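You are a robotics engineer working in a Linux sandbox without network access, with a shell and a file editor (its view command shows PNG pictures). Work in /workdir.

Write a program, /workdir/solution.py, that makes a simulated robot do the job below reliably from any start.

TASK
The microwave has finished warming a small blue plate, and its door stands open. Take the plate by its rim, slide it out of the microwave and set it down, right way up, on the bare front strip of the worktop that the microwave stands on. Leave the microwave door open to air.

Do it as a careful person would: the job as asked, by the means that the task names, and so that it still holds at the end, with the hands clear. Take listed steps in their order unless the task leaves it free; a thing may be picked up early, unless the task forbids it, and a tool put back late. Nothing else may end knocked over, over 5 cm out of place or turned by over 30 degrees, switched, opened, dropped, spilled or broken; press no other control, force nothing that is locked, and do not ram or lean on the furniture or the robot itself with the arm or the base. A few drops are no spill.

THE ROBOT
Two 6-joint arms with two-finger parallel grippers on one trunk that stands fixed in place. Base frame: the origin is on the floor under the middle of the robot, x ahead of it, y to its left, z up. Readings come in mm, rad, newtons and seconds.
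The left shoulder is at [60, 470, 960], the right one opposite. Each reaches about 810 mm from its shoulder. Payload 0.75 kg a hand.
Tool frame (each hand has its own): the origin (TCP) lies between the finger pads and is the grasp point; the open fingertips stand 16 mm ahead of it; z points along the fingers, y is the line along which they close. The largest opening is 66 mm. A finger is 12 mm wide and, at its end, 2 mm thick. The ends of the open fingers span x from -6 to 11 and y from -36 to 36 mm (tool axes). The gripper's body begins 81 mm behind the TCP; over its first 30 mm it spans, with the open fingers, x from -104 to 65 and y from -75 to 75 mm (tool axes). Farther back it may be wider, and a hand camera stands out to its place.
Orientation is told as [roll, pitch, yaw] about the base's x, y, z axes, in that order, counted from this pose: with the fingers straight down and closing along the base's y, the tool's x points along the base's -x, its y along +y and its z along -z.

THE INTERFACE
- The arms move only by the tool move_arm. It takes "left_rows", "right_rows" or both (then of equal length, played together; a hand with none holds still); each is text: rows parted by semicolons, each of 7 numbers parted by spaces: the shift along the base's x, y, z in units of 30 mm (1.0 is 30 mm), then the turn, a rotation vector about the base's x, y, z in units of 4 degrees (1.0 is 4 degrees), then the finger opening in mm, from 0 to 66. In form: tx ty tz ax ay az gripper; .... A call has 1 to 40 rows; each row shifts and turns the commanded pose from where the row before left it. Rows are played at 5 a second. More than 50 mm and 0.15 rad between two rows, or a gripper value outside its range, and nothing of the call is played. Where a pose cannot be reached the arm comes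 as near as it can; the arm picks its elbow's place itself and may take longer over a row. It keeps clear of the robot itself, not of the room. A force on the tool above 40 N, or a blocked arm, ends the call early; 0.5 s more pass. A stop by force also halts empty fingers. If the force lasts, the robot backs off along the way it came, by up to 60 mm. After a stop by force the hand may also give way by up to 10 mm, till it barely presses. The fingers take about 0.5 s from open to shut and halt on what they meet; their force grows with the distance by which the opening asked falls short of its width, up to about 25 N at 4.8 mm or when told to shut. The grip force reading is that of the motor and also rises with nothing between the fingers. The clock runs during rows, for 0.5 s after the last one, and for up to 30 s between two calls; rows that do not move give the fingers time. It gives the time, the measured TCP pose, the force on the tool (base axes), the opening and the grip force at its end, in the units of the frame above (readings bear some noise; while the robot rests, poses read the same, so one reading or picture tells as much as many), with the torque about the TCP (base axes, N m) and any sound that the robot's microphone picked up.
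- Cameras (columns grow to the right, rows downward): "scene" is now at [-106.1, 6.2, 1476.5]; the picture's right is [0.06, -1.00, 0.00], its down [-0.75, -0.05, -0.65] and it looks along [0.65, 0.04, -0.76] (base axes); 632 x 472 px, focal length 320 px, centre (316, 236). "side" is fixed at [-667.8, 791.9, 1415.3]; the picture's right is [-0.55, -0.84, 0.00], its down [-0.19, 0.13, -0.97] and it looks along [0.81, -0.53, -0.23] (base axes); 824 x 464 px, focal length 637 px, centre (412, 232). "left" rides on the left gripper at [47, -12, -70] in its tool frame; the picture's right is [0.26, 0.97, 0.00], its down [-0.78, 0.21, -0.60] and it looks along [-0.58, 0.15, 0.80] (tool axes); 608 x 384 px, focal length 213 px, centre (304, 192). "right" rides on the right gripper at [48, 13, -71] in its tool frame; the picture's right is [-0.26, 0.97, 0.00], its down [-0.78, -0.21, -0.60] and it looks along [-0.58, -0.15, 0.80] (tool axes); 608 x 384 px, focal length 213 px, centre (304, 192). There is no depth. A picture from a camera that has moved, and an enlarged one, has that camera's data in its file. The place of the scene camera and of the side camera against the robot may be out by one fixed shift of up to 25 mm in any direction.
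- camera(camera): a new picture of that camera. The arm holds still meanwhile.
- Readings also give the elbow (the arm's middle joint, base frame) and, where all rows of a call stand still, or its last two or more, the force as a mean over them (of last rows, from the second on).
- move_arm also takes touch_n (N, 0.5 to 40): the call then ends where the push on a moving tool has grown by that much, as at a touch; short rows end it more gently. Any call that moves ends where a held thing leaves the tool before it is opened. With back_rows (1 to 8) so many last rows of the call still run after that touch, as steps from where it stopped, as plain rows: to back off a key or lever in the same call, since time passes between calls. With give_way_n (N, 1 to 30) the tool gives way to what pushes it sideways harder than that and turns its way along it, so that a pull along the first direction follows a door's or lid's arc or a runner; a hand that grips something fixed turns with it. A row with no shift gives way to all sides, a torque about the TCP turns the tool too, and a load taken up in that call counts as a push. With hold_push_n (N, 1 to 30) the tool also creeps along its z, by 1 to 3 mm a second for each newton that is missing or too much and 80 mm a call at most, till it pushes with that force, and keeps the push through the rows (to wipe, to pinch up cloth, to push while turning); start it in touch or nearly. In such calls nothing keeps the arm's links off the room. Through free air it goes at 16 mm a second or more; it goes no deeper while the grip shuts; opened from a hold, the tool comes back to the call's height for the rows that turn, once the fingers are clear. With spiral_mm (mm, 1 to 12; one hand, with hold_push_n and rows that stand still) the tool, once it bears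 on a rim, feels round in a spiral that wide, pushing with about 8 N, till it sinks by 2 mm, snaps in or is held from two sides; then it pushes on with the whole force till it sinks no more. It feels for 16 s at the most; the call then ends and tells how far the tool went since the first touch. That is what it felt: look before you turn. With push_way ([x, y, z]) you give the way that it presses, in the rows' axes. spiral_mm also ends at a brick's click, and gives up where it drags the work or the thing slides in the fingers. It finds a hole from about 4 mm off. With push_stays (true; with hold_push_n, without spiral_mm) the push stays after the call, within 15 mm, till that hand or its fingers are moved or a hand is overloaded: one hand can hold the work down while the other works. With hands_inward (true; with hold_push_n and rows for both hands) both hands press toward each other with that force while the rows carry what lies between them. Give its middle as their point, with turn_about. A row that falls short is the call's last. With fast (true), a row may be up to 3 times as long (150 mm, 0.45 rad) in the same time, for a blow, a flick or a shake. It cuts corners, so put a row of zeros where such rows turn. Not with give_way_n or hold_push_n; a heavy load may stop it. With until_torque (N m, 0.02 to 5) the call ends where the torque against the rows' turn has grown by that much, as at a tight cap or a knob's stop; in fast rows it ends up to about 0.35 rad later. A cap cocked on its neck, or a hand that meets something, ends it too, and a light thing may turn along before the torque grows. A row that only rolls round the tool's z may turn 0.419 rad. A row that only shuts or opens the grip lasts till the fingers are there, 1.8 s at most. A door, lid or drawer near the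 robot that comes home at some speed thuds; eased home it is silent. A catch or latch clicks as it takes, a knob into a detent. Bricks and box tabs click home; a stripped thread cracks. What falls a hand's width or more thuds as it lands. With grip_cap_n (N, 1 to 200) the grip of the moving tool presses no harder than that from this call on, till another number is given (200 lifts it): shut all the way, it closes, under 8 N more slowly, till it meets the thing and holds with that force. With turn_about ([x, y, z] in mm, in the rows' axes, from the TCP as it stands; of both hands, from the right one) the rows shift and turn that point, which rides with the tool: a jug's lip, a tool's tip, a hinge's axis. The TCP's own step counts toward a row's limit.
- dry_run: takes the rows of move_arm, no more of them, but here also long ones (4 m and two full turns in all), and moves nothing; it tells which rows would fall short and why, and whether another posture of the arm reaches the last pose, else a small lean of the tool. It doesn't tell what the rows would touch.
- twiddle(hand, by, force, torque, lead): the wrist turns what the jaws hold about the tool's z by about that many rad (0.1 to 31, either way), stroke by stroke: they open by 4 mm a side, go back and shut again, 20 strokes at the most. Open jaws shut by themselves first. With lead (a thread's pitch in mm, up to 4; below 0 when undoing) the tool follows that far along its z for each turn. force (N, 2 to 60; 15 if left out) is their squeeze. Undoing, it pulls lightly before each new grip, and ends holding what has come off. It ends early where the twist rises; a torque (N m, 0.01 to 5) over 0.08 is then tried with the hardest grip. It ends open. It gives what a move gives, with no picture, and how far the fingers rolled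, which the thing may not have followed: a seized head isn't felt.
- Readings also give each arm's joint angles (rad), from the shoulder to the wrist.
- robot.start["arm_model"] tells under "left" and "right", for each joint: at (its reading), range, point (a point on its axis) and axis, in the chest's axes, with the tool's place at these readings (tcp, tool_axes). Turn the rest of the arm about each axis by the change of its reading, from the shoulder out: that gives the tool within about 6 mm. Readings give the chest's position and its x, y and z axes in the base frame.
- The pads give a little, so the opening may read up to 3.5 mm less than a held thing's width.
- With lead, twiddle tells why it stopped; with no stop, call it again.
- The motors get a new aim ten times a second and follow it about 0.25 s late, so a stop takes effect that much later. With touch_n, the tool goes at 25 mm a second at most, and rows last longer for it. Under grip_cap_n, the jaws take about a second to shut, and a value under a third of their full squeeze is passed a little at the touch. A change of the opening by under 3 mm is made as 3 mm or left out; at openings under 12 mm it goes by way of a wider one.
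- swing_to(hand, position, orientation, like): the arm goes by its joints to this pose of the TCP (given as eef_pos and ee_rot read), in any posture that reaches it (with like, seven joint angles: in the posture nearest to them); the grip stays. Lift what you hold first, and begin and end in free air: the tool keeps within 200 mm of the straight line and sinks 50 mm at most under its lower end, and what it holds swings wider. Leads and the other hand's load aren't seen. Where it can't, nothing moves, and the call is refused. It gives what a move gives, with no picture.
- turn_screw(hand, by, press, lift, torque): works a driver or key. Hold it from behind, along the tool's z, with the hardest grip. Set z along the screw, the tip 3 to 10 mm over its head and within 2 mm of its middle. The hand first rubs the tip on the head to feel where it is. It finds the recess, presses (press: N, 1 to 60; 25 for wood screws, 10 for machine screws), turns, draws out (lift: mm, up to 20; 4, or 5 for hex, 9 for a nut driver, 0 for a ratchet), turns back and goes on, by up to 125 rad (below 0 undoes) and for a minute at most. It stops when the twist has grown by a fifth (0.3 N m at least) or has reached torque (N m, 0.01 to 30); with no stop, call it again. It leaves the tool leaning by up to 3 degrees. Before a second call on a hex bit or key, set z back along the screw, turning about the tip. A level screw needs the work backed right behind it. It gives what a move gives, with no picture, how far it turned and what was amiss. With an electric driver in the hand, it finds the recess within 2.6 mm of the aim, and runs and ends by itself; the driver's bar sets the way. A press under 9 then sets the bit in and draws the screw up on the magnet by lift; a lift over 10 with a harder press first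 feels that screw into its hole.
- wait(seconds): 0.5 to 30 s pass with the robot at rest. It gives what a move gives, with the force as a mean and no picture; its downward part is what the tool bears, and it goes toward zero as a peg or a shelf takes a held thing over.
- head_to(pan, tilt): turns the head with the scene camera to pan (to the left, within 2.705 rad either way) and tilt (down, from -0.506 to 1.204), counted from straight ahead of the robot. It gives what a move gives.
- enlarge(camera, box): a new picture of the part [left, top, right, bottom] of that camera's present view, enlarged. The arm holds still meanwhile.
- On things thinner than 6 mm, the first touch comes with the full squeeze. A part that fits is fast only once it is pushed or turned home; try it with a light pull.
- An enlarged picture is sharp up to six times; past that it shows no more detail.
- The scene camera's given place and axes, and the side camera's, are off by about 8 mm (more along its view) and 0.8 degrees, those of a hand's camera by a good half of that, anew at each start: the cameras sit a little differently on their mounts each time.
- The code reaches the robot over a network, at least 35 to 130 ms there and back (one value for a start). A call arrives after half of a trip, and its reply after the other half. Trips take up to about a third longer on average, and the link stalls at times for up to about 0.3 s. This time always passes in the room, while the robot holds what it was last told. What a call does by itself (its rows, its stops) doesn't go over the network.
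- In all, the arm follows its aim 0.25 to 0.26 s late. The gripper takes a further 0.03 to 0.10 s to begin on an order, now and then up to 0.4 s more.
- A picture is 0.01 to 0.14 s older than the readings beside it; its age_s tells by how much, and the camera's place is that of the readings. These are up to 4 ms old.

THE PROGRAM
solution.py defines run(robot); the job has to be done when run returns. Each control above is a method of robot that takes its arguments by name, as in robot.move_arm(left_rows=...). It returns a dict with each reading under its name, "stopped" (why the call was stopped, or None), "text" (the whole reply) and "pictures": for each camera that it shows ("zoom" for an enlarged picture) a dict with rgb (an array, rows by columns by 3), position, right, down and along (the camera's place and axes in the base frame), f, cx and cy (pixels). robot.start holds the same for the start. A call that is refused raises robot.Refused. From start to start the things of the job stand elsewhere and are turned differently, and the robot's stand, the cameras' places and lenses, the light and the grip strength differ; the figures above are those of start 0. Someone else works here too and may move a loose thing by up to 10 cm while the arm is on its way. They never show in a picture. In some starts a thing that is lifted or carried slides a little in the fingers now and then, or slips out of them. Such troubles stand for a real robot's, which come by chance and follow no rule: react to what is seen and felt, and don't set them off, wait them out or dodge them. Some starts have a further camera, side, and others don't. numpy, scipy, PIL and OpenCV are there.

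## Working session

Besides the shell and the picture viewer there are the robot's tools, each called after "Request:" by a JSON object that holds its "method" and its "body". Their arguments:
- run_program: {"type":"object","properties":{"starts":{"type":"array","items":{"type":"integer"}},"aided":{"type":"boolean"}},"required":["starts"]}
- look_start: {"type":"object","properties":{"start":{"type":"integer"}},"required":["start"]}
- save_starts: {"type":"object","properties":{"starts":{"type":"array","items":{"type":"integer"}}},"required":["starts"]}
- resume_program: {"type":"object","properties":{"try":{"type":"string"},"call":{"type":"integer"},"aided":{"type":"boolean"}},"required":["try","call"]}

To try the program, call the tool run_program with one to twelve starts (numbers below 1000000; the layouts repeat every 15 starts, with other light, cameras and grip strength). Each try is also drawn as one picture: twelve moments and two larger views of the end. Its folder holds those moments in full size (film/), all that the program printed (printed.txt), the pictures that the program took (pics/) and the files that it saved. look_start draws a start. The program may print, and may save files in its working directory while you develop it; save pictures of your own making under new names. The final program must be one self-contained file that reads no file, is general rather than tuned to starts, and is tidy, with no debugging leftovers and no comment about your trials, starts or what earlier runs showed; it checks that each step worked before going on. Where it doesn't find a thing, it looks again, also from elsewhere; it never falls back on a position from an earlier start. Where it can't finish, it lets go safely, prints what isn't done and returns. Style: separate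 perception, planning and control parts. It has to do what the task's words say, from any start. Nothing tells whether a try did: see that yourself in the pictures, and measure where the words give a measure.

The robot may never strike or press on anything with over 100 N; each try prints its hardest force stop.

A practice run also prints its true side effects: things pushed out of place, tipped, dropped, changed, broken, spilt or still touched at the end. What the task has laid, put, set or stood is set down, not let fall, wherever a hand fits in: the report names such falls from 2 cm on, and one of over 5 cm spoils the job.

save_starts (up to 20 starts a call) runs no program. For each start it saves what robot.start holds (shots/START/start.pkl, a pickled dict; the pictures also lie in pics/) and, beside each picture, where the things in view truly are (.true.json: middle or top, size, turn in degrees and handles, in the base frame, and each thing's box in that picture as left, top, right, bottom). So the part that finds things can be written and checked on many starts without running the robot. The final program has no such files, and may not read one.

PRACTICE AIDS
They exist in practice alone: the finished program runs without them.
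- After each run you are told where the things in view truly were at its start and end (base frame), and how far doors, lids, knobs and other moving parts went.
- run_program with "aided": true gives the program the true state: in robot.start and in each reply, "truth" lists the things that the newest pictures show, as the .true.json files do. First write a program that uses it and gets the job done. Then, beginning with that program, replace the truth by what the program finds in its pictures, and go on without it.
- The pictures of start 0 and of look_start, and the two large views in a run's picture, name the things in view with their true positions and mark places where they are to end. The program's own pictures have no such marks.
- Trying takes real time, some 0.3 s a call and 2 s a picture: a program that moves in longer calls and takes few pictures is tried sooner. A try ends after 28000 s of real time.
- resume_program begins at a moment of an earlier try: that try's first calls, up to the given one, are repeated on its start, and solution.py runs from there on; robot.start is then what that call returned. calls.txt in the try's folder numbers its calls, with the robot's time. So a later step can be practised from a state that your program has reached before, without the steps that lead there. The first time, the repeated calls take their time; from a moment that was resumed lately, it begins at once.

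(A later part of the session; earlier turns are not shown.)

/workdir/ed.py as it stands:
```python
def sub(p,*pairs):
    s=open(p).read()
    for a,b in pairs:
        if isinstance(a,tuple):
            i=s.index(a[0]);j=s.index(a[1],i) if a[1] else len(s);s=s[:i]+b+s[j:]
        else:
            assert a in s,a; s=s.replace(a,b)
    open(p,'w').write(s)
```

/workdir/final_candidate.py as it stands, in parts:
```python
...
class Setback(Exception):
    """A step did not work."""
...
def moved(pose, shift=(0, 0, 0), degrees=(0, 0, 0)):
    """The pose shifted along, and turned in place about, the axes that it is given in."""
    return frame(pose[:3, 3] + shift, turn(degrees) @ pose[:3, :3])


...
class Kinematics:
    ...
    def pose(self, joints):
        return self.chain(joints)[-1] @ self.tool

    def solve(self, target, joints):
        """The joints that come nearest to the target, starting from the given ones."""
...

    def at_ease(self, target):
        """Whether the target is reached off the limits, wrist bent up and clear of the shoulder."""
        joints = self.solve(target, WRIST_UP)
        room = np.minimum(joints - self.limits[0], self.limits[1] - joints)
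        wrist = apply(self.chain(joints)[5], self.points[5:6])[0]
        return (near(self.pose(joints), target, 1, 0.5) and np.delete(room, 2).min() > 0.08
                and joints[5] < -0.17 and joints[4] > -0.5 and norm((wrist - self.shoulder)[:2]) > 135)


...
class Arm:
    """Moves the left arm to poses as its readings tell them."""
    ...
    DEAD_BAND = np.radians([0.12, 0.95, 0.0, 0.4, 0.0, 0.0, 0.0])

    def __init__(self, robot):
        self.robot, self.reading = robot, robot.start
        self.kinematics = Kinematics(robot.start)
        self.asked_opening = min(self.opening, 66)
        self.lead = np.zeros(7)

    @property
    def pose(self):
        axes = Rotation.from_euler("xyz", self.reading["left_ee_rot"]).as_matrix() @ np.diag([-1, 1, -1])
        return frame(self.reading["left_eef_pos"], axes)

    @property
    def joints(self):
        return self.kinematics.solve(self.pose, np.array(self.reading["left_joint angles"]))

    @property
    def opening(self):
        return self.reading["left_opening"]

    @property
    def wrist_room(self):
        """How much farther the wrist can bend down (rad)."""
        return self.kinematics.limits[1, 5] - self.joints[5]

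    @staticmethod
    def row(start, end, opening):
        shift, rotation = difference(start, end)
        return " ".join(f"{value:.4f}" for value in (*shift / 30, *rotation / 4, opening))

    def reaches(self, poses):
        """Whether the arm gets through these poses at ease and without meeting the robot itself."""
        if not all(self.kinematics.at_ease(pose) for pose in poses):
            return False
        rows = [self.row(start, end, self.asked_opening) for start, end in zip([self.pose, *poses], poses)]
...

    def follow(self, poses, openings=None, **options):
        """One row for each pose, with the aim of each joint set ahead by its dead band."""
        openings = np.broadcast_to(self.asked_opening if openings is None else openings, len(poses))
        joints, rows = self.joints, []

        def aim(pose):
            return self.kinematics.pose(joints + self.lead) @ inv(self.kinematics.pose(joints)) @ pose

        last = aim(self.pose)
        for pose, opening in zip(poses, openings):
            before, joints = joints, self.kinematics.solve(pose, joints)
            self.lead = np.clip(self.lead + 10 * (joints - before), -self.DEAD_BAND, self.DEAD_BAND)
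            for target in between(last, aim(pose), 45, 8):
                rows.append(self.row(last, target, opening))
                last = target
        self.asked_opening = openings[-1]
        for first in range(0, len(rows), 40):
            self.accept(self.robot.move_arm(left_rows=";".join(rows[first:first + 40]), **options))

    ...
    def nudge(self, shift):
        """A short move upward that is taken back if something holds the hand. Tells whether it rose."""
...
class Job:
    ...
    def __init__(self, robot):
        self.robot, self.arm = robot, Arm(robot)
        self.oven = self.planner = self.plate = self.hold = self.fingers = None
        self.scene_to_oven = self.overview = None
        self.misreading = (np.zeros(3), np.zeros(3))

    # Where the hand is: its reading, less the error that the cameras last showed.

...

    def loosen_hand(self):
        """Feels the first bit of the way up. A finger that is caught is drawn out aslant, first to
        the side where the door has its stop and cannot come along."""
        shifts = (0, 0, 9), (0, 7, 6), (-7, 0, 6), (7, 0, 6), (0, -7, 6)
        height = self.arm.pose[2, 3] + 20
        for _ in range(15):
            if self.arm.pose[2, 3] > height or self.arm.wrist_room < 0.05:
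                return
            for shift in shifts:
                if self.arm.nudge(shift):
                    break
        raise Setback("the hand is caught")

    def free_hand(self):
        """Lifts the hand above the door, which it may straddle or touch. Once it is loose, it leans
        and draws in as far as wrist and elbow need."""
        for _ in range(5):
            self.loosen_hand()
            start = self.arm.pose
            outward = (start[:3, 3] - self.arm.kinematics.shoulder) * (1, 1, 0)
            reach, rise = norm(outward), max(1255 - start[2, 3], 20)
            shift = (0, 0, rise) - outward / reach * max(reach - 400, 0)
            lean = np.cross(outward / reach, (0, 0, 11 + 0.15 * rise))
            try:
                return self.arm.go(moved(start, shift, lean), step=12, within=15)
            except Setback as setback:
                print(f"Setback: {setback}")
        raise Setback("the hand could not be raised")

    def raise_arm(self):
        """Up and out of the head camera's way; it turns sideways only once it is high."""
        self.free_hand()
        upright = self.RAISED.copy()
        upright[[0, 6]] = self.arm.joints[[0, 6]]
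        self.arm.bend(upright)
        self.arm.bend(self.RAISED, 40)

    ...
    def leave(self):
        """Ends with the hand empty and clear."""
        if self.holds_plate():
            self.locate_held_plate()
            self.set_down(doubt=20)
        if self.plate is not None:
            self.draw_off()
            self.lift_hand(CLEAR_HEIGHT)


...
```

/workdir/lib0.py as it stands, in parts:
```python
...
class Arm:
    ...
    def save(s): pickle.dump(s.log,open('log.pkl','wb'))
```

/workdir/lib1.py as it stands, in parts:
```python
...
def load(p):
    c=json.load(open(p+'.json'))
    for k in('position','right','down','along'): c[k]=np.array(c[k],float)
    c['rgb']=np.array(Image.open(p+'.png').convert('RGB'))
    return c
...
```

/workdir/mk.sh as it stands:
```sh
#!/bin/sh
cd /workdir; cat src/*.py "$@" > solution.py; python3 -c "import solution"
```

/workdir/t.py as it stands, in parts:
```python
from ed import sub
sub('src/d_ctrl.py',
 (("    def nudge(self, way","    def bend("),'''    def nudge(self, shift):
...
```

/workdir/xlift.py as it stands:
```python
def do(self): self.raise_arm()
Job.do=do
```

View /workdir/runs/046_start431/film.png

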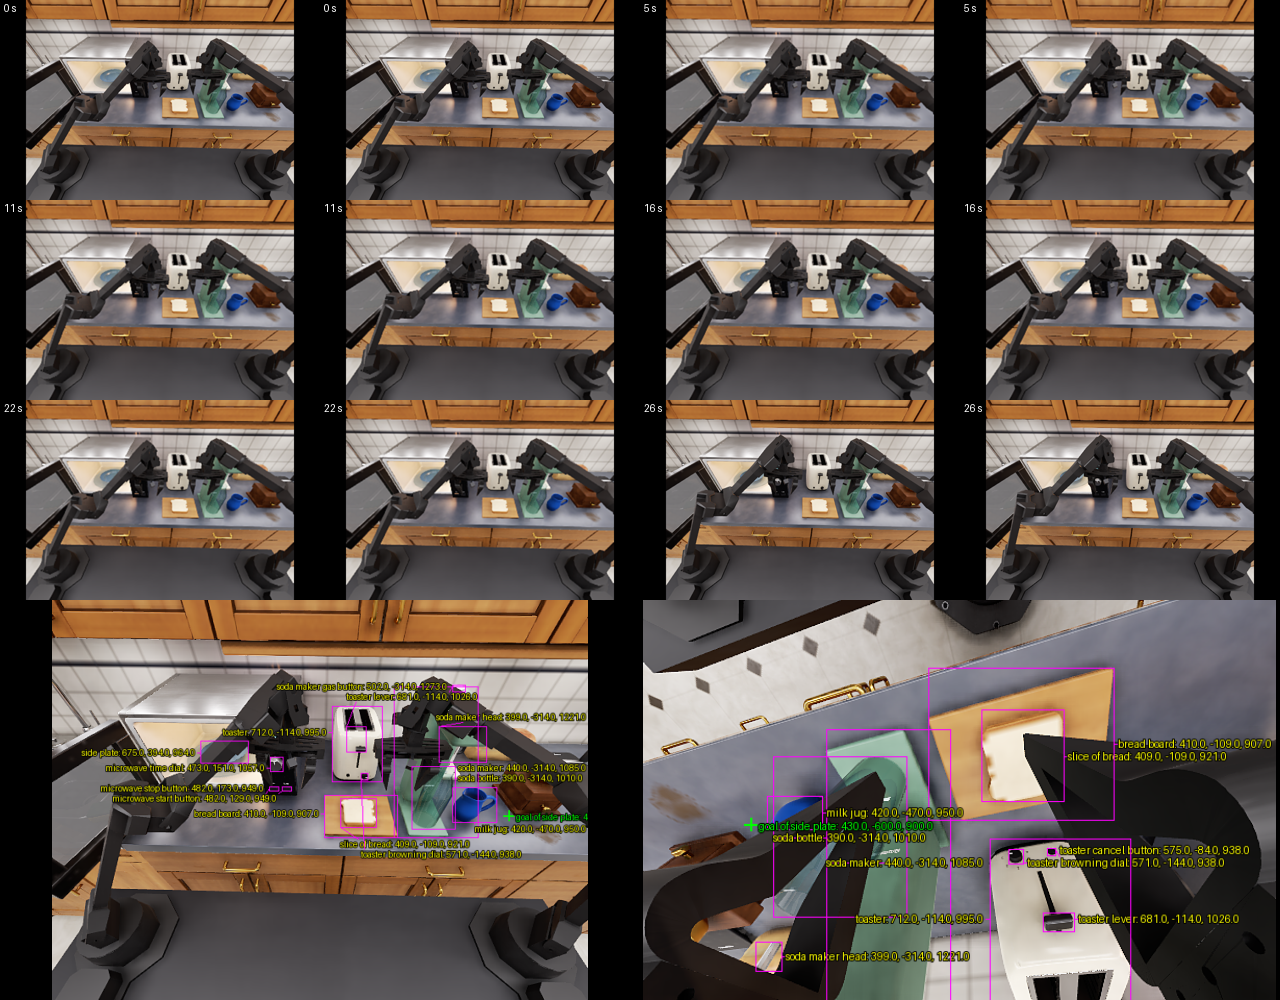

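```bash
cd /workdir && ls runs/046_start431 runs/046_start431/pics runs/046_start431/film | head -60; cut -c1-220 runs/046_start431/calls.txt | head -40; cat xdiag.py; cat odd.py | head -40
```

```text
runs/046_start431:
calls.txt
film
film.png
pics
printed.txt
solution.py

runs/046_start431/film:
00_0s.png
01_0s.png
02_5s.png
03_5s.png
04_11s.png
05_11s.png
06_16s.png
07_16s.png
08_22s.png
09_22s.png
10_26s.png
11_26s.png

runs/046_start431/pics:
000_left.json
000_left.png
000_right.json
000_right.png
000_scene.json
000_scene.png
000_side.json
000_side.png
1 1.0 s move_arm
2 2.0 s move_arm
3 2.7 s move_arm
4 3.6 s move_arm
5 4.6 s move_arm
6 5.4 s move_arm
7 6.1 s move_arm
8 7.1 s move_arm
9 8.0 s move_arm
10 9.0 s move_arm
11 9.8 s move_arm
12 10.7 s move_arm
13 11.8 s move_arm
14 12.7 s move_arm
15 13.7 s move_arm
16 14.4 s move_arm
17 15.4 s move_arm
18 16.3 s move_arm
19 17.3 s move_arm
20 18.1 s move_arm
21 18.8 s move_arm
22 19.8 s move_arm
23 20.7 s move_arm
24 21.7 s move_arm
25 22.5 s move_arm
26 23.4 s move_arm
27 24.5 s move_arm
28 25.3 s move_arm
29 26.3 s move_arm


def run(robot):
    import pickle,re
    np.set_printoptions(precision=2,suppress=True,linewidth=200)
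    arm=Arm.__new__(Arm);arm.reading=robot.start;arm.kinematics=K=Kinematics(pickle.loads(bytes.fromhex(ST)))
    q=arm.joints
    out=[]
    data=[]
    for pitch in (8,14,20,28):
     for y in (340,400,460):
      for x in (310,290,270,250):
       line=f'p{pitch} y{y} x{x}:'
       for yaw in (0,10,20,30,40):
        A=hand_pose((x,y,1030),yaw,pitch)
        up=moved(arm.pose,(20,0,90))
        poses=[up,A];n=2
        poses+=[moved(A,(0,0,-4*k)) for k in range(1,36)]
        last=arm.pose;rows=[]
        for p in poses:
            s,r=difference(last,p);last=p;rows.append(" ".join(f"{v:.4f}" for v in (*s/30,*r/4,15)))
        t=robot.dry_run(left_rows=";".join(rows))['text']
        m=re.search(r'short: row (\d+)',t)
        k=int(m.group(1)) if m else None
        data.append((pitch,x,y,yaw,k,t,poses[k-1] if k else None))
        line+='  ----' if not m else f" {poses[k-1][2,3]:4.0f}{'b' if 'body' in t else '?'}"
       out.append(line)
    pickle.dump(data,open('map.pkl','wb'))
    open('map.txt','w').write('\n'.join(out))

ST='800495ed060000000000007d94288c0961726d5f6d6f64656c947d94288c046c656674947d94288c026174945d9428473ff110abb44e50c6473fe00053e2d6238e470000000000000000473fe3bfb15b573eab47bf410a137f38c5434740004d844d013a93473ff10dcdb37c99af658c0572616e6765945d94285d942847c0086f44912988904740086f4491298890655d942847bffd0ad03d9a9542473ff38c34c1a8ac5c655d9428470000000000000000470000000000000000655d9428473fa1dfb9389b5200474008da8049667b5f655d942847c0086f44912988904740086f4491298890655d942847bffd525460aa64c347400197c6fbd273d6655d942847c0086f44912988904740086f449129889065658c05706f696e74945d94285d942847404e00000000000047407d60000000000047c0480ccccccccccd655d942847404e00000000000047407d600000000000470000000000000000655d942847404e00000000000047407d600000000000470000000000000000655d9428474063566666666666474072a4cccccccccd47406d566666666666655d942847406e3333333333334740619ccccccccccd47407424cccccccccd655d9428474071d0000000000047404f19999999999a474076e33333333333655d9428474071c6666666666647404fb3333333333347407056666666666665658c0461786973945d94285d942847000000000000000047000000000000000047bff0000000000000655d9428473fec04ea4a8c154d473fdeeb1c432ca57a470000000000000000655d9428470000000000000000470000000000000000470000000000000000655d9428473fec04ea4a8c154d473fdeeb1c432ca57a470000000000000000655d942847bfdbc9eecbfb15b5473fe92fec56d5cfab47bfdc0b780346dc5d655d94284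73fec04189374bc6a473fdeee631f8a0903473f40624dd2f1a9fc655d9428473f78fc504816f00747bf889374bc6a7efa473fefff2e48e8a71e65658c06736c69646573945d942889898989898989658c03746370945d9428474071be6666666666474050266666666666474064cccccccccccd658c09746f6f6c5f61786573945d94285d942847bff000000000000047bf2a36e2eb1c432d473f75b573eab367a1655d942847bf2a36e2eb1c432d473fefff2e48e8a71e473f889374bc6a7efa655d942847bf75b573eab367a1473f889374bc6a7efa47bfefff2e48e8a71e6565758c057269676874947d942868055d9428473febbdba0a526959473fbe11dbca9691a7470000000000000000473ff1a55b035bd51347bf6e108c3f3e0371473ffef1a9fbe76c8b473febadff822bbecb6568075d94285d942847c0086f44912988904740086f4491298890655d942847bffd0ad03d9a9542473ff38c34c1a8ac5c655d9428470000000000000000470000000000000000655d9428473fa1dfb9389b5200474008da8049667b5f655d942847c0086f44912988904740086f4491298890655d942847bffd525460aa64c347400197c6fbd273d6655d942847c0086f44912988904740086f4491298890656568105d94285d942847404e00000000000047c07d60000000000047c048000000000000655d942847404e00000000000047c07d600000000000470000000000000000655d942847404e00000000000047c07d600000000000470000000000000000655d942847405e40000000000047c078e1999999999a474072300000000000655d942847406e53333333333347c06fdccccccccccd47407679999999999a655d9428474072f6666666666647c066e9999999999a474078a00000000000655d9428474072eccccccccccd47c067133333333333474072133333333333656568195d94285d9428470000000000000000470000000000000000473ff0000000000000655d942847bfe864c2f837b4a2473fe4b5dcc63f1412470000000000000000655d9428470000000000000000470000000000000000470000000000000000655d942847bfe864c2f837b4a2473fe4b5dcc63f1412470000000000000000655d9428473fe373eab367a0f9473fe6e978d4fdf3b6473fd5f8a0902de00d655d942847bfe85e353f7ced91473fe4be0ded288ce747bf6cac083126e979655d942847bf76f0068db8bac747bf885f06f694467447bfefff2e48e8a71e656568225d9428898989898989896568245d9428474072e6666666666647c0673666666666664740684666666666666568265d94285d942847bff0000000000000473f33a92a30553261473f73a92a30553261655d9428473f33a92a30553261473fefff2e48e8a71e47bf885f06f6944674655d942847bf73a92a3055326147bf885f06f694467447bfefff2e48e8a71e656575758c0e636865737420706f736974696f6e945d9428473fc999999999999a47000000000000000047408e02666666666665752e'
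import pickle,glob,json,numpy as np,sys
ss=sorted((int(d.split('/')[1]) for d in glob.glob('shots/*')),key=lambda s:(s%15,s));n=0
for s in ss:
    if s<int(sys.argv[1]): continue
    d=pickle.load(open(f'shots/{s}/start.pkl','rb'));W=None;n+=1
    for f in glob.glob(f'shots/{s}/pics/*.true.json'):
        j=json.load(open(f)); j=j if isinstance(j,list) else j.get('things',j.get('truth'))
        for t in j:
            if t['name']=='left worktop': W=np.array([t['top'][0]+80,t['top'][1]+988,900.])
    if np.abs(d['left_ee_rot']).max()>0.035: print(s%15,s,d['left_eef_pos'],None if W is None else (np.array(d['left_eef_pos'])-W).round(),d['left_ee_rot'],d['left_ft_force'],d['left_opening'],d['left_joint angles'][5])
print(n,'starts')
```

Request:
{"method": "save_starts", "body": {"starts": [431]}}

```text
shots/431: start.pkl, pics/000_scene.true.json, pics/000_right.true.json, pics/000_left.true.json, pics/000_side.true.json
```

```bash
cd /workdir && python3 - <<'E'
import pickle,numpy as np
from PIL import Image
d=pickle.load(open('shots/431/start.pkl','rb'))
for k in d:
    if k.startswith('left'): print(k,d[k])
a=Image.open('shots/431/pics/000_left.png');b=Image.open('shots/431/pics/000_side.png');c=Image.open('shots/431/pics/000_scene.png')
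e=Image.open('runs/046_start431/film/11_26s.png');print(e.size)
W=Image.new('RGB',(1280,860))
g=lambda im:im.point(lambda v:int(255*(v/255)**0.55))
W.paste(g(a.convert('RGB')),(0,0))
W.paste(g(b.convert('RGB')).crop((270,130,470,330)).resize((400,400),Image.LANCZOS),(640,0))
W.paste(g(c.convert('RGB')).crop((180,90,380,240)).resize((600,450),Image.LANCZOS),(0,405))
W.paste(g(e.convert('RGB')).crop((180,70,380,220)).resize((600,450),Image.LANCZOS),(640,405))
W.save('pics/m431.png')
E
./mk.sh xlift.py wrap.py
```

```text
left_eef_pos [291.6, 40.2, 1126.8]
left_ee_rot [-0.03, -0.018, 0.002]
left_ft_force [-0.8, 0.7, -1.0]
left_wrist_torque [-0.23, -0.1, 0.03]
left_opening 66.0
left_finger_force 0.1
left_joint angles [1.077, 0.663, 0.0, 0.318, -0.002, 2.126, 1.077]
left_elbow [170.0, 265.9, 1159.9]
(640, 400)
```

View /workdir/pics/m431.png

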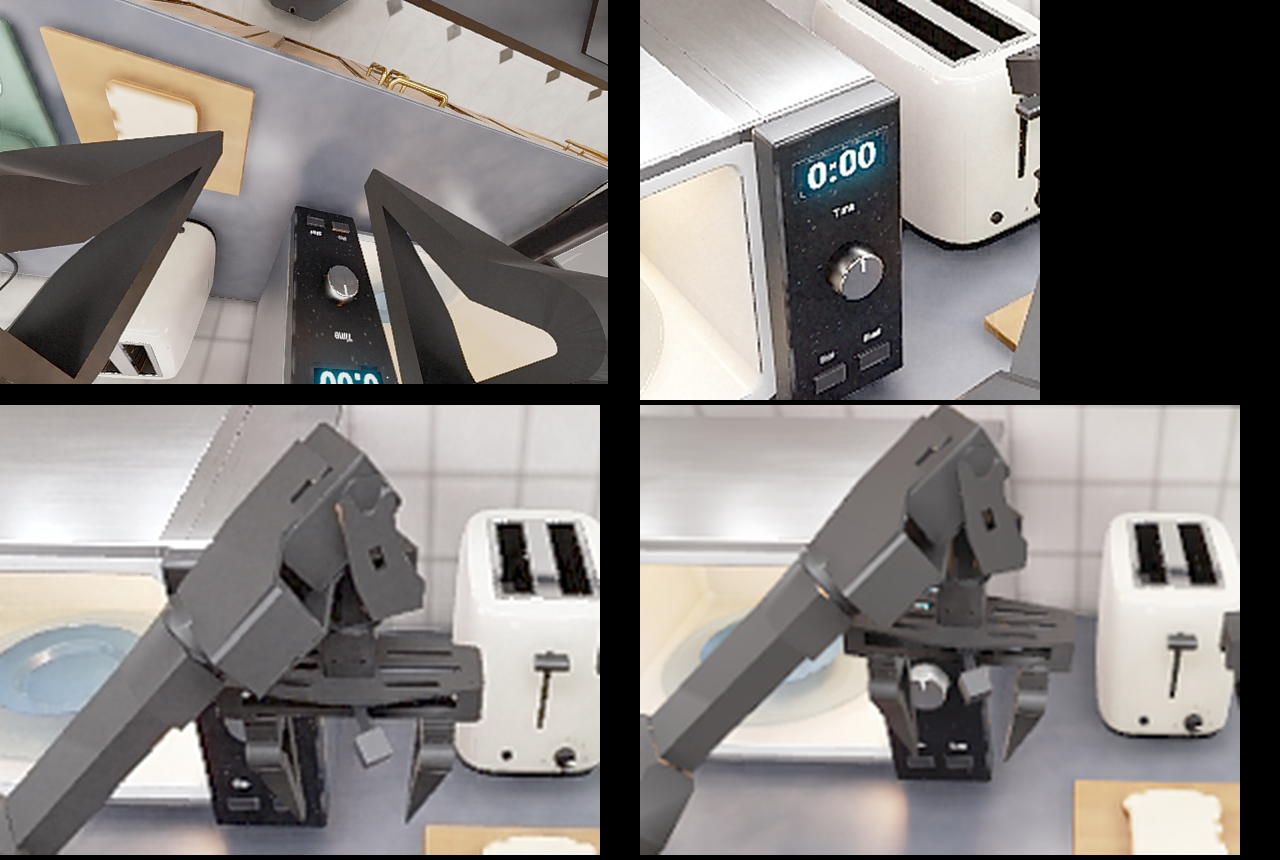

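Request:
{"method": "run_program", "body": {"starts": [431], "aided": true}}

```text
start 431: the program ran to its end; ended at 24 s after 21 calls; force stops 0; side effects: none; picture: runs/048_start431/film.png
truly, at the start (base frame, mm): side plate middle [675.0, 394.0, 964.0], turned -27.0 degrees; left worktop top [430.0, -600.0, 900.0], turned -90.0 degrees; soda maker head middle [399.0, -314.0, 1221.0], slid to 0.7 (shut 0.0, open 78.0); soda bottle middle [390.0, -314.0, 1010.0], turned -90.0 degrees; microwave time dial middle [473.0, 151.0, 1057.0], turned to 0.0 degrees (shut 0.0, open 330.0); soda maker middle [440.0, -314.0, 1085.0], turned -90.0 degrees; slice of bread middle [409.0, -109.0, 921.0]; bread board middle [410.0, -109.0, 907.0], turned -90.0 degrees; microwave start button middle [482.0, 129.0, 949.0], slid to -0.0 (shut 0.0, open 2.0); soda maker gas button middle [502.0, -314.0, 1273.0], slid to -0.0 (shut 0.0, open 3.0); microwave stop button middle [482.0, 173.0, 949.0], slid to -0.0 (shut 0.0, open 2.0); toaster browning dial middle [571.0, -144.0, 938.0], turned to 100.0 degrees (shut 0.0, open 250.0); toaster cancel button middle [575.0, -84.0, 938.0], slid to -0.0 (shut 0.0, open 2.0); milk jug middle [420.0, -470.0, 950.0], turned -90.0 degrees; toaster lever middle [681.0, -114.0, 1026.0], slid to -0.0 (shut 0.0, open 76.0); toaster middle [712.0, -114.0, 995.0], turned -90.0 degrees
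truly, at the end (base frame, mm): side plate middle [675.0, 394.0, 964.0], turned -27.0 degrees; left worktop top [430.0, -600.0, 900.0], turned -90.0 degrees; soda maker head middle [399.0, -314.0, 1221.0], slid to 0.7 (shut 0.0, open 78.0); soda bottle middle [390.0, -314.0, 1010.0], turned -90.0 degrees; slice of bread middle [409.0, -109.0, 921.0]; soda maker middle [440.0, -314.0, 1085.0], turned -90.0 degrees; bread board middle [410.0, -109.0, 907.0], turned -90.0 degrees; microwave door middle [298.0, 602.0, 1051.0], turned to 100.0 degrees (shut 0.0, open 100.0); soda maker gas button middle [502.0, -314.0, 1273.0], slid to -0.0 (shut 0.0, open 3.0); toaster browning dial middle [571.0, -144.0, 938.0], turned to 100.0 degrees (shut 0.0, open 250.0); toaster cancel button middle [575.0, -84.0, 938.0], slid to -0.0 (shut 0.0, open 2.0); milk jug middle [420.0, -470.0, 950.0], turned -90.0 degrees; microwave time dial middle [473.0, 151.0, 1057.0], turned to 0.0 degrees (shut 0.0, open 330.0); toaster lever middle [681.0, -114.0, 1026.0], slid to -0.0 (shut 0.0, open 76.0); microwave start button middle [482.0, 129.0, 949.0], slid to -0.0 (shut 0.0, open 2.0); microwave stop button middle [482.0, 173.0, 949.0], slid to -0.0 (shut 0.0, open 2.0)
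truly, parts that move: soda maker head slides from 0 (shut) to 78 (open) mm: 0.7 at the start, 0.7 to 0.7 on the way, 0.7 at the end; microwave time dial turns from 0 (shut) to 330 (open) degrees: 0 at the start, 0 to 0 on the way, 0 at the end; microwave start button slides from 0 (shut) to 2 (open) mm: -0 at the start, -0 to -0 on the way, -0 at the end; soda maker gas button slides from 0 (shut) to 3 (open) mm: -0 at the start, -0 to -0 on the way, -0 at the end; microwave stop button slides from 0 (shut) to 2 (open) mm: -0 at the start, -0 to -0 on the way, -0 at the end; toaster browning dial turns from 0 (shut) to 250 (open) degrees: 100 at the start, 100 to 100 on the way, 100 at the end; toaster cancel button slides from 0 (shut) to 2 (open) mm: -0 at the start, -0 to -0 on the way, -0 at the end; toaster lever slides from 0 (shut) to 76 (open) mm: -0 at the start, -0 to -0 on the way, -0 at the end
Done: setting the plate on the worktop.
Done: taking the hand clear.
```

```bash
cd /workdir && cp final_candidate.py solution.py; cut -c1-118 runs/047_start431/trace.txt
```

```text
cut: runs/047_start431/trace.txt: No such file or directory
```

```bash
cd /workdir && ls runs | tail -4; cut -c1-100 runs/048_start431/trace.txt; python3 - <<'E'
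import pickle,numpy as np,glob
L=pickle.load(open('/workdir/runs/048_start431/log.pkl','rb'))
print(L[0][1]['arm_model']['left']['range'])
for n,r in L[:20]: print(r['left_joint angles'])
rows=[]
for f in glob.glob('/workdir/shots/*/start.pkl'):
    d=pickle.load(open(f,'rb'));rows.append((int(f.split('/')[-2]),*d['left_eef_pos'],*d['left_joint angles'],np.abs(d['left_ee_rot']).max()))
R=np.array(rows);np.set_printoptions(precision=2,suppress=True,linewidth=200)
print(len(R));print(R[np.argsort(R[:,7])][:14])
print(np.percentile(R[:,9],[0,10,25,50,75,90,100]))
E
```

```text
046_start432
046_start433
046_start434
048_start431
   0 __init__ None
1 move 2 [ 294.1   35.6 1129.8  -60.7   86.1   -1.9] F [ -5  10 -10] g 66.0 0 q [-0.0, 2.13]  left h
2 move 1 [ 294.7   35.2 1102.6  -44.8   89.8   -0.2] F [ 14 -26  14] g 66.0 0 q [-0.0, 2.04]   TRUE 
3 move 2 [ 295.2   40.  1107.9  -54.9   89.3   -0.4] F [ 15 -28  12] g 66.0 0 q [-0.0, 2.03]   TRUE 
4 move 2 [ 296.7   37.8 1121.1  -61.3   88.    -1. ] F [ -9  14 -14] g 66.0 0 q [0.0, 2.13]   TRUE [
5 move 2 [ 298.6   35.6 1118.6  -57.5   88.    -1.1] F [ 4 -6 -9] g 66.0 0 q [-0.0, 2.16]  left hand
6 move 1 [ 295.4   41.9 1107.6   63.5   89.7   -0.1] F [ 15 -26  15] g 66.0 0 q [-0.0, 2.05]   TRUE 
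7 move 2 [ 294.1   46.8 1113.4    0.1   89.8   -0.2] F [ 13 -26  12] g 66.0 0 q [-0.0, 2.04]   TRUE 
8 move 2 [ 296.2   44.  1125.3  -58.7   88.5   -0.8] F [-10  19 -18] g 66.0 0 q [0.0, 2.13]   TRUE [
9 move 2 [ 299.5   38.6 1125.9  -60.4   87.    -1.5] F [ 1 -1 -9] g 66.0 0 q [0.0, 2.15]  left hand 
10 move 1 [ 293.7   49.2 1119.   -45.    89.8   -0.2] F [ 14 -27  15] g 66.0 0 q [0.0, 2.06]   TRUE 
11 move 2 [ 293.1   55.8 1124.1  -45.    89.8   -0.1] F [ 15 -29  15] g 66.0 0 q [0.0, 2.06]   TRUE 
12 move 2 [ 297.1   50.3 1135.3  -59.2   87.7   -1.2] F [-12  21 -22] g 66.0 0 q [0.0, 2.13]   TRUE 
13 move 2 [ 301.1   44.1 1141.2  -60.8   84.8   -2.5] F [ -2   2 -15] g 66.0 0 q [0.0, 2.14]  left h
14 move 2 [ 301.4   44.2 1141.2  -60.8   84.8   -2.5] F [ -2   2 -22] g 66.0 0 q [0.0, 2.13]  left h
15 move 1 [ 295.5   55.6 1122.2  119.2   89.4    0.3] F [ 14 -25  13] g 66.0 0 q [0.0, 2.09]   TRUE 
16 move 2 [ 294.9   61.3 1129.2  -89.9   89.9   -0. ] F [ 12 -23  11] g 66.0 0 q [0.0, 2.08]   TRUE 
17 move 2 [ 295.3   61.5 1141.3  -59.8   88.7   -0.6] F [-13  20 -19] g 66.0 0 q [0.0, 2.13]   TRUE 
18 move 2 [ 300.    53.3 1152.4  -59.6   84.4   -2.8] F [  1  -1 -14] g 66.0 0 q [0.0, 2.13]  left h
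19 move 11 [ 254.9  132.5 1247.8  -59.9   63.5  -12.8] F [  8 -16  18] g 66.0 0 q [-0.0, 1.69]   TRU
20 move 6 [ 152.1  311.9 1302.   -59.8   60.4  -14.2] F [ 1 -7 15] g 66.0 0 q [0.0, 1.92]   TRUE [16
21 move 14 [ 250.1  495.9 1292.1    7.9   62.8   -0. ] F [-2 -2  3] g 40.0 0 q [0.0, 1.92]   TRUE [1
cpu 0.2
[[-3.05433, 3.05433], [-1.81514, 1.22173], [0.0, 0.0], [0.03491, 3.10669], [-3.05433, 3.05433], [-1.8326, 2.19911], [-3.05433, 3.05433]]
[1.077, 0.663, 0.0, 0.318, -0.002, 2.126, 1.077]
[1.077, 0.688, 0.0, 0.26, -0.002, 2.126, 1.077]
[1.077, 0.634, 0.0, 0.466, -0.002, 2.037, 1.079]
[1.072, 0.606, 0.0, 0.497, -0.002, 2.026, 1.072]
[1.07, 0.688, 0.0, 0.293, 0.0, 2.126, 1.068]
[1.07, 0.738, 0.0, 0.204, -0.002, 2.164, 1.07]
[1.07, 0.616, 0.0, 0.48, -0.002, 2.049, 1.07]
[1.066, 0.59, 0.0, 0.506, -0.002, 2.044, 1.066]
[1.065, 0.661, 0.0, 0.326, 0.0, 2.126, 1.063]
[1.065, 0.716, 0.0, 0.218, 0.0, 2.155, 1.066]
[1.065, 0.592, 0.0, 0.483, 0.0, 2.063, 1.065]
[1.058, 0.564, 0.0, 0.513, 0.0, 2.063, 1.058]
[1.058, 0.635, 0.0, 0.337, 0.0, 2.128, 1.054]
[1.056, 0.674, 0.0, 0.243, 0.0, 2.136, 1.056]
[1.054, 0.668, 0.0, 0.253, 0.002, 2.129, 1.054]
[1.054, 0.593, 0.0, 0.468, 0.002, 2.093, 1.054]
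[1.049, 0.557, 0.0, 0.506, 0.002, 2.077, 1.049]
[1.049, 0.59, 0.0, 0.398, 0.0, 2.131, 1.049]
[1.049, 0.625, 0.0, 0.291, 0.0, 2.129, 1.049]
[1.049, -0.033, 0.0, 1.021, -0.002, 1.691, 1.054]
75
[[1542.    286.8    46.9  1125.1     1.08    0.69    0.      0.28    0.      2.19    1.08    0.01]
 [ 431.    291.6    40.2  1126.8     1.08    0.66    0.      0.32   -0.      2.13    1.08    0.03]
 [  57.    286.7    48.6  1125.8     1.08    0.66    0.      0.34    0.      2.16    1.07    0.01]
 [1572.    286.2    50.5  1125.5     1.07    0.62    0.      0.4     0.      2.14    1.07    0.01]
 [  55.    286.1    52.4  1125.7     1.07    0.6     0.      0.44    0.      2.12    1.07    0.01]
 [  26.    286.2    53.   1126.3     1.07    0.6     0.      0.44    0.      2.12    1.07    0.01]
 [  70.    285.4    53.1  1125.6     1.07    0.6     0.      0.45    0.      2.11    1.07    0.01]
 [  43.    285.7    54.1  1125.6     1.07    0.58    0.      0.47    0.      2.1     1.07    0.01]
 [1585.    285.1    56.5  1125.6     1.07    0.56    0.      0.51    0.      2.08    1.07    0.01]
 [ 131.    285.5    57.5  1126.4     1.07    0.56    0.      0.52    0.      2.08    1.07    0.01]
 [1510.    284.7    58.3  1125.4     1.07    0.55    0.      0.54    0.      2.07    1.07    0.01]
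 [1603.    285.     58.4  1125.3     1.07    0.54    0.      0.55    0.      2.07    1.07    0.01]
 [  51.    284.3    60.5  1125.5     1.07    0.53    0.      0.57    0.      2.06    1.07    0.01]
 [1558.    284.1    62.9  1125.5     1.07    0.51    0.      0.61    0.      2.04    1.06    0.01]]
[1.25 1.77 1.78 1.9  2.07 2.13 2.19]
```

```bash
cd /workdir && sed -n 2p runs/048_start431/trace.txt | cut -c90-330; python3 - <<'E'
from ed import sub
sub('src/c_plan.py',
('''    def at_ease(self, target):''','''    def room(self, joints):
        """How far the joint that is nearest to a limit is from it (rad)."""
        return np.delete(np.minimum(joints - self.limits[0], self.limits[1] - joints), 2).min()

    def at_ease(self, target):'''),
('''        room = np.minimum(joints - self.limits[0], self.limits[1] - joints)
''',''),
('np.delete(room, 2).min() > 0.08','self.room(joints) > 0.08'))
sub('src/d_ctrl.py',
(('    @property\n    def wrist_room','    @staticmethod\n    def row'),''),
('''    def follow(self, poses''','''    def can_rise(self):
        """Whether wrist and elbow let the hand go a little way straight up."""
        joints = self.kinematics.solve(moved(self.pose, (0, 0, 15)), self.joints)
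        return self.kinematics.room(joints) > 0.12

    def follow(self, poses'''),
(('    def loosen_hand','    def free_hand'),'''    def loosen_hand(self):
        """Feels the first bit of the way up. A finger that is caught is drawn out aslant, first to
        the side where the door has its stop and cannot come along."""
        shifts = (0, 0, 9), (0, 7, 6), (-7, 0, 6), (7, 0, 6), (0, -7, 6)
        height = self.arm.pose[2, 3] + 20
        for _ in range(15):
            if self.arm.pose[2, 3] > height or not self.arm.can_rise():
                return
            for shift in shifts:
                if self.arm.nudge(shift):
                    break
        raise Setback("the hand does not rise")

'''),
('''        self.free_hand()
''','''        self.free_hand()
        self.hand_freed = True
'''),
('''        self.misreading = (np.zeros(3), np.zeros(3))
''','''        self.misreading = (np.zeros(3), np.zeros(3))
        self.hand_freed = False
'''),
('''        """Ends with the hand empty and clear."""
''','''        """Ends with the hand empty and clear."""
        if not self.hand_freed:
            raise Setback("it did not come away from where it was")
'''))
E
./mk.sh; python3 - <<'E'
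import pickle,numpy as np,glob,types,solution as S
np.set_printoptions(precision=2,suppress=True,linewidth=200)
rows=[]
for f in glob.glob('/workdir/shots/*/start.pkl'):
    d=pickle.load(open(f,'rb'));a=S.Arm(types.SimpleNamespace(start=d))
    rows.append((int(f.split('/')[-2]),np.round(d['left_eef_pos']).astype(int).tolist(),d['left_joint angles'][3],d['left_joint angles'][5],float(np.abs(d['left_ee_rot']).max()),bool(a.can_rise())))
print('tilted at start:')
for r in sorted(rows):
    if r[4]>0.035: print(r)
g={}
for r in rows:
    if r[4]<=0.035: g.setdefault((tuple(int(round(v/40)*40) for v in r[1]),r[5]),[]).append((r[0],r[3]))
for k in sorted(g): print(k,len(g[k]),g[k][:5])
E
cp final_candidate.py solution.py
```

```text
13]  left hand out of reach, approached as far as the arm can: row 2 (row 2: joint 5 at its end (1 is at the shoulder); short by 19.0 mm and 0.017 rad) TRUE [165.   6.  76.] 0
tilted at start:
(6, [315, 538, 1136], 1.637, 1.778, 0.293, True)
(9, [366, 639, 1164], 1.267, 1.815, 0.255, True)
(13, [379, 545, 1198], 1.494, 1.531, 0.63, True)
(24, [330, 695, 1202], 1.215, 1.766, 0.195, True)
(54, [358, 647, 1177], 1.253, 1.813, 0.249, True)
(310, [537, 538, 1208], 1.157, 1.25, 0.651, True)
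(311, [433, 526, 1196], 1.414, 1.419, 0.691, True)
(1512, [408, 560, 1128], 1.312, 1.805, 0.189, True)
(1524, [352, 654, 1186], 1.237, 1.817, 0.197, True)
(1555, [410, 556, 1134], 1.295, 1.806, 0.251, True)
(1573, [323, 526, 1125], 1.649, 1.77, 0.382, True)
(1586, [321, 523, 1155], 1.602, 1.763, 0.37, True)
(1600, [403, 557, 1140], 1.297, 1.822, 0.239, True)
((240, 640, 1200), False) 1 [(7, 2.037)]
((280, 40, 1120), False) 12 [(131, 2.08), (1510, 2.073), (1542, 2.19), (26, 2.117), (70, 2.114)]
((280, 80, 1120), False) 9 [(5, 2.012), (1513, 2.018), (11, 2.039), (51, 2.059), (1588, 2.025)]
((280, 120, 1120), True) 2 [(8, 1.885), (1508, 1.881)]
((280, 600, 1120), True) 8 [(1521, 1.775), (1536, 1.784), (36, 1.782), (1506, 1.782), (1601, 1.773)]
((280, 640, 1120), True) 3 [(1543, 1.772), (58, 1.772), (73, 1.773)]
((280, 640, 1200), False) 7 [(2, 2.135), (14, 2.131), (1507, 2.037), (0, 2.124), (1504, 2.135)]
((280, 640, 1240), False) 2 [(3, 2.138), (4, 2.135)]
((320, 480, 1160), True) 7 [(42, 1.899), (1557, 1.899), (25, 1.901), (1602, 1.899), (12, 1.899)]
((320, 720, 1120), True) 3 [(39, 1.806), (1509, 1.817), (1539, 1.817)]
((360, 640, 1120), True) 6 [(205, 1.801), (100, 1.799), (1570, 1.798), (1525, 1.799), (1540, 1.798)]
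((400, 480, 1120), True) 2 [(21, 1.785), (1528, 1.782)]
```

```bash
cd /workdir && ./mk.sh && awk 'length>110' solution.py | wc -l && grep -c wrist_room solution.py; md5sum solution.py; cp -r src src_bak49
```

```text
0
0
5a5d5944a17a735fa241162fc14f5f97  solution.py
```

Request:
{"method": "run_program", "body": {"starts": [431,1542]}}

```text
start 431: the program ran to its end; ended at 52 s after 53 calls; force stops 0; side effects: none; picture: runs/049_start431/film.png
truly, at the start (base frame, mm): side plate middle [675.0, 394.0, 964.0], turned -27.0 degrees; left worktop top [430.0, -600.0, 900.0], turned -90.0 degrees; soda maker head middle [399.0, -314.0, 1221.0], slid to 0.7 (shut 0.0, open 78.0); soda bottle middle [390.0, -314.0, 1010.0], turned -90.0 degrees; microwave time dial middle [473.0, 151.0, 1057.0], turned to 0.0 degrees (shut 0.0, open 330.0); soda maker middle [440.0, -314.0, 1085.0], turned -90.0 degrees; slice of bread middle [409.0, -109.0, 921.0]; bread board middle [410.0, -109.0, 907.0], turned -90.0 degrees; microwave start button middle [482.0, 129.0, 949.0], slid to -0.0 (shut 0.0, open 2.0); soda maker gas button middle [502.0, -314.0, 1273.0], slid to -0.0 (shut 0.0, open 3.0); microwave stop button middle [482.0, 173.0, 949.0], slid to -0.0 (shut 0.0, open 2.0); toaster browning dial middle [571.0, -144.0, 938.0], turned to 100.0 degrees (shut 0.0, open 250.0); toaster cancel button middle [575.0, -84.0, 938.0], slid to -0.0 (shut 0.0, open 2.0); milk jug middle [420.0, -470.0, 950.0], turned -90.0 degrees; toaster lever middle [681.0, -114.0, 1026.0], slid to -0.0 (shut 0.0, open 76.0); toaster middle [712.0, -114.0, 995.0], turned -90.0 degrees
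truly, at the end (base frame, mm): side plate middle [397.0, 395.0, 912.0], turned -11.0 degrees; left worktop top [430.0, -600.0, 900.0], turned -90.0 degrees; soda maker head middle [399.0, -314.0, 1221.0], slid to 0.7 (shut 0.0, open 78.0); soda bottle middle [390.0, -314.0, 1010.0], turned -90.0 degrees; slice of bread middle [409.0, -109.0, 921.0]; soda maker middle [440.0, -314.0, 1085.0], turned -90.0 degrees; bread board middle [410.0, -109.0, 907.0], turned -90.0 degrees; microwave door middle [298.0, 602.0, 1051.0], turned to 100.0 degrees (shut 0.0, open 100.0); microwave time dial middle [473.0, 151.0, 1057.0], turned to 0.0 degrees (shut 0.0, open 330.0); soda maker gas button middle [502.0, -314.0, 1273.0], slid to -0.0 (shut 0.0, open 3.0); microwave stop button middle [482.0, 173.0, 949.0], slid to -0.0 (shut 0.0, open 2.0); microwave start button middle [482.0, 129.0, 949.0], slid to -0.0 (shut 0.0, open 2.0); toaster browning dial middle [571.0, -144.0, 938.0], turned to 100.0 degrees (shut 0.0, open 250.0); toaster cancel button middle [575.0, -84.0, 938.0], slid to -0.0 (shut 0.0, open 2.0); milk jug middle [420.0, -470.0, 950.0], turned -90.0 degrees; china cupboard drawer middle [510.0, 267.0, 761.0], slid to 0.0 (shut 0.0, open 414.0)
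truly, parts that move: soda maker head slides from 0 (shut) to 78 (open) mm: 0.7 at the start, 0.7 to 0.7 on the way, 0.7 at the end; microwave time dial turns from 0 (shut) to 330 (open) degrees: 0 at the start, 0 to 0 on the way, 0 at the end; microwave start button slides from 0 (shut) to 2 (open) mm: -0 at the start, -0 to -0 on the way, -0 at the end; soda maker gas button slides from 0 (shut) to 3 (open) mm: -0 at the start, -0 to -0 on the way, -0 at the end; microwave stop button slides from 0 (shut) to 2 (open) mm: -0 at the start, -0 to -0 on the way, -0 at the end; toaster browning dial turns from 0 (shut) to 250 (open) degrees: 100 at the start, 100 to 100 on the way, 100 at the end; toaster cancel button slides from 0 (shut) to 2 (open) mm: -0 at the start, -0 to -0 on the way, -0 at the end; toaster lever slides from 0 (shut) to 76 (open) mm: -0 at the start, -0 to -0 on the way, -0 at the end
Done: setting the plate on the worktop.
Done: taking the hand clear.

start 1542: the program ran to its end; ended at 56 s after 47 calls; force stops 0; side effects: none; picture: runs/049_start1542/film.png
truly, at the start (base frame, mm): side plate middle [724.0, 331.0, 964.0], turned 109.0 degrees; left worktop top [480.0, -650.0, 900.0], turned -90.0 degrees; soda maker head middle [449.0, -366.0, 1221.0], slid to 0.5 (shut 0.0, open 78.0); soda bottle middle [440.0, -366.0, 1010.0], turned -90.0 degrees; microwave time dial middle [523.0, 101.0, 1057.0], turned to 0.0 degrees (shut 0.0, open 330.0); soda maker middle [490.0, -366.0, 1085.0], turned -90.0 degrees; slice of bread middle [459.0, -161.0, 921.0]; bread board middle [460.0, -161.0, 907.0], turned -90.0 degrees; soda maker gas button middle [552.0, -366.0, 1273.0], slid to -0.0 (shut 0.0, open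 3.0); microwave start button middle [532.0, 79.0, 949.0], slid to -0.0 (shut 0.0, open 2.0); microwave stop button middle [532.0, 124.0, 949.0], slid to -0.0 (shut 0.0, open 2.0); milk jug middle [470.0, -520.0, 950.0], turned -90.0 degrees; toaster browning dial middle [622.0, -196.0, 938.0], turned to 100.0 degrees (shut 0.0, open 250.0); toaster cancel button middle [625.0, -136.0, 938.0], slid to -0.0 (shut 0.0, open 2.0)
truly, at the end (base frame, mm): side plate middle [445.0, 327.0, 912.0], turned 107.0 degrees; soda maker head middle [449.0, -366.0, 1221.0], slid to 0.5 (shut 0.0, open 78.0); soda bottle middle [440.0, -366.0, 1010.0], turned -90.0 degrees; microwave door middle [348.0, 552.0, 1051.0], turned to 100.0 degrees (shut 0.0, open 100.0); soda maker middle [490.0, -366.0, 1085.0], turned -90.0 degrees; slice of bread middle [459.0, -161.0, 921.0]; microwave time dial middle [523.0, 101.0, 1057.0], turned to 0.0 degrees (shut 0.0, open 330.0); bread board middle [460.0, -161.0, 907.0], turned -90.0 degrees; microwave stop button middle [532.0, 124.0, 949.0], slid to -0.0 (shut 0.0, open 2.0); soda maker gas button middle [552.0, -366.0, 1273.0], slid to -0.0 (shut 0.0, open 3.0); microwave start button middle [532.0, 79.0, 949.0], slid to -0.0 (shut 0.0, open 2.0); milk jug middle [470.0, -520.0, 950.0], turned -90.0 degrees; sponge middle [450.0, 650.0, 916.0]; china cupboard drawer middle [560.0, 217.0, 761.0], slid to 0.0 (shut 0.0, open 414.0); toaster browning dial middle [622.0, -196.0, 938.0], turned to 100.0 degrees (shut 0.0, open 250.0); toaster cancel button middle [625.0, -136.0, 938.0], slid to -0.0 (shut 0.0, open 2.0)
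truly, parts that move: soda maker head slides from 0 (shut) to 78 (open) mm: 0.5 at the start, 0.5 to 0.5 on the way, 0.5 at the end; microwave time dial turns from 0 (shut) to 330 (open) degrees: 0 at the start, 0 to 0 on the way, 0 at the end; soda maker gas button slides from 0 (shut) to 3 (open) mm: -0 at the start, -0 to -0 on the way, -0 at the end; microwave start button slides from 0 (shut) to 2 (open) mm: -0 at the start, -0 to -0 on the way, -0 at the end; microwave stop button slides from 0 (shut) to 2 (open) mm: -0 at the start, -0 to -0 on the way, -0 at the end; toaster browning dial turns from 0 (shut) to 250 (open) degrees: 100 at the start, 100 to 100 on the way, 100 at the end; toaster cancel button slides from 0 (shut) to 2 (open) mm: -0 at the start, -0 to -0 on the way, -0 at the end; microwave door turns from 0 (shut) to 100 (open) degrees: 100 at the start, 100 to 100 on the way, 100 at the end
Done: setting the plate on the worktop.
Done: taking the hand clear.
```

```bash
cd /workdir && cp solution.py final_candidate.py && md5sum solution.py
```

```text
5a5d5944a17a735fa241162fc14f5f97  solution.py
```

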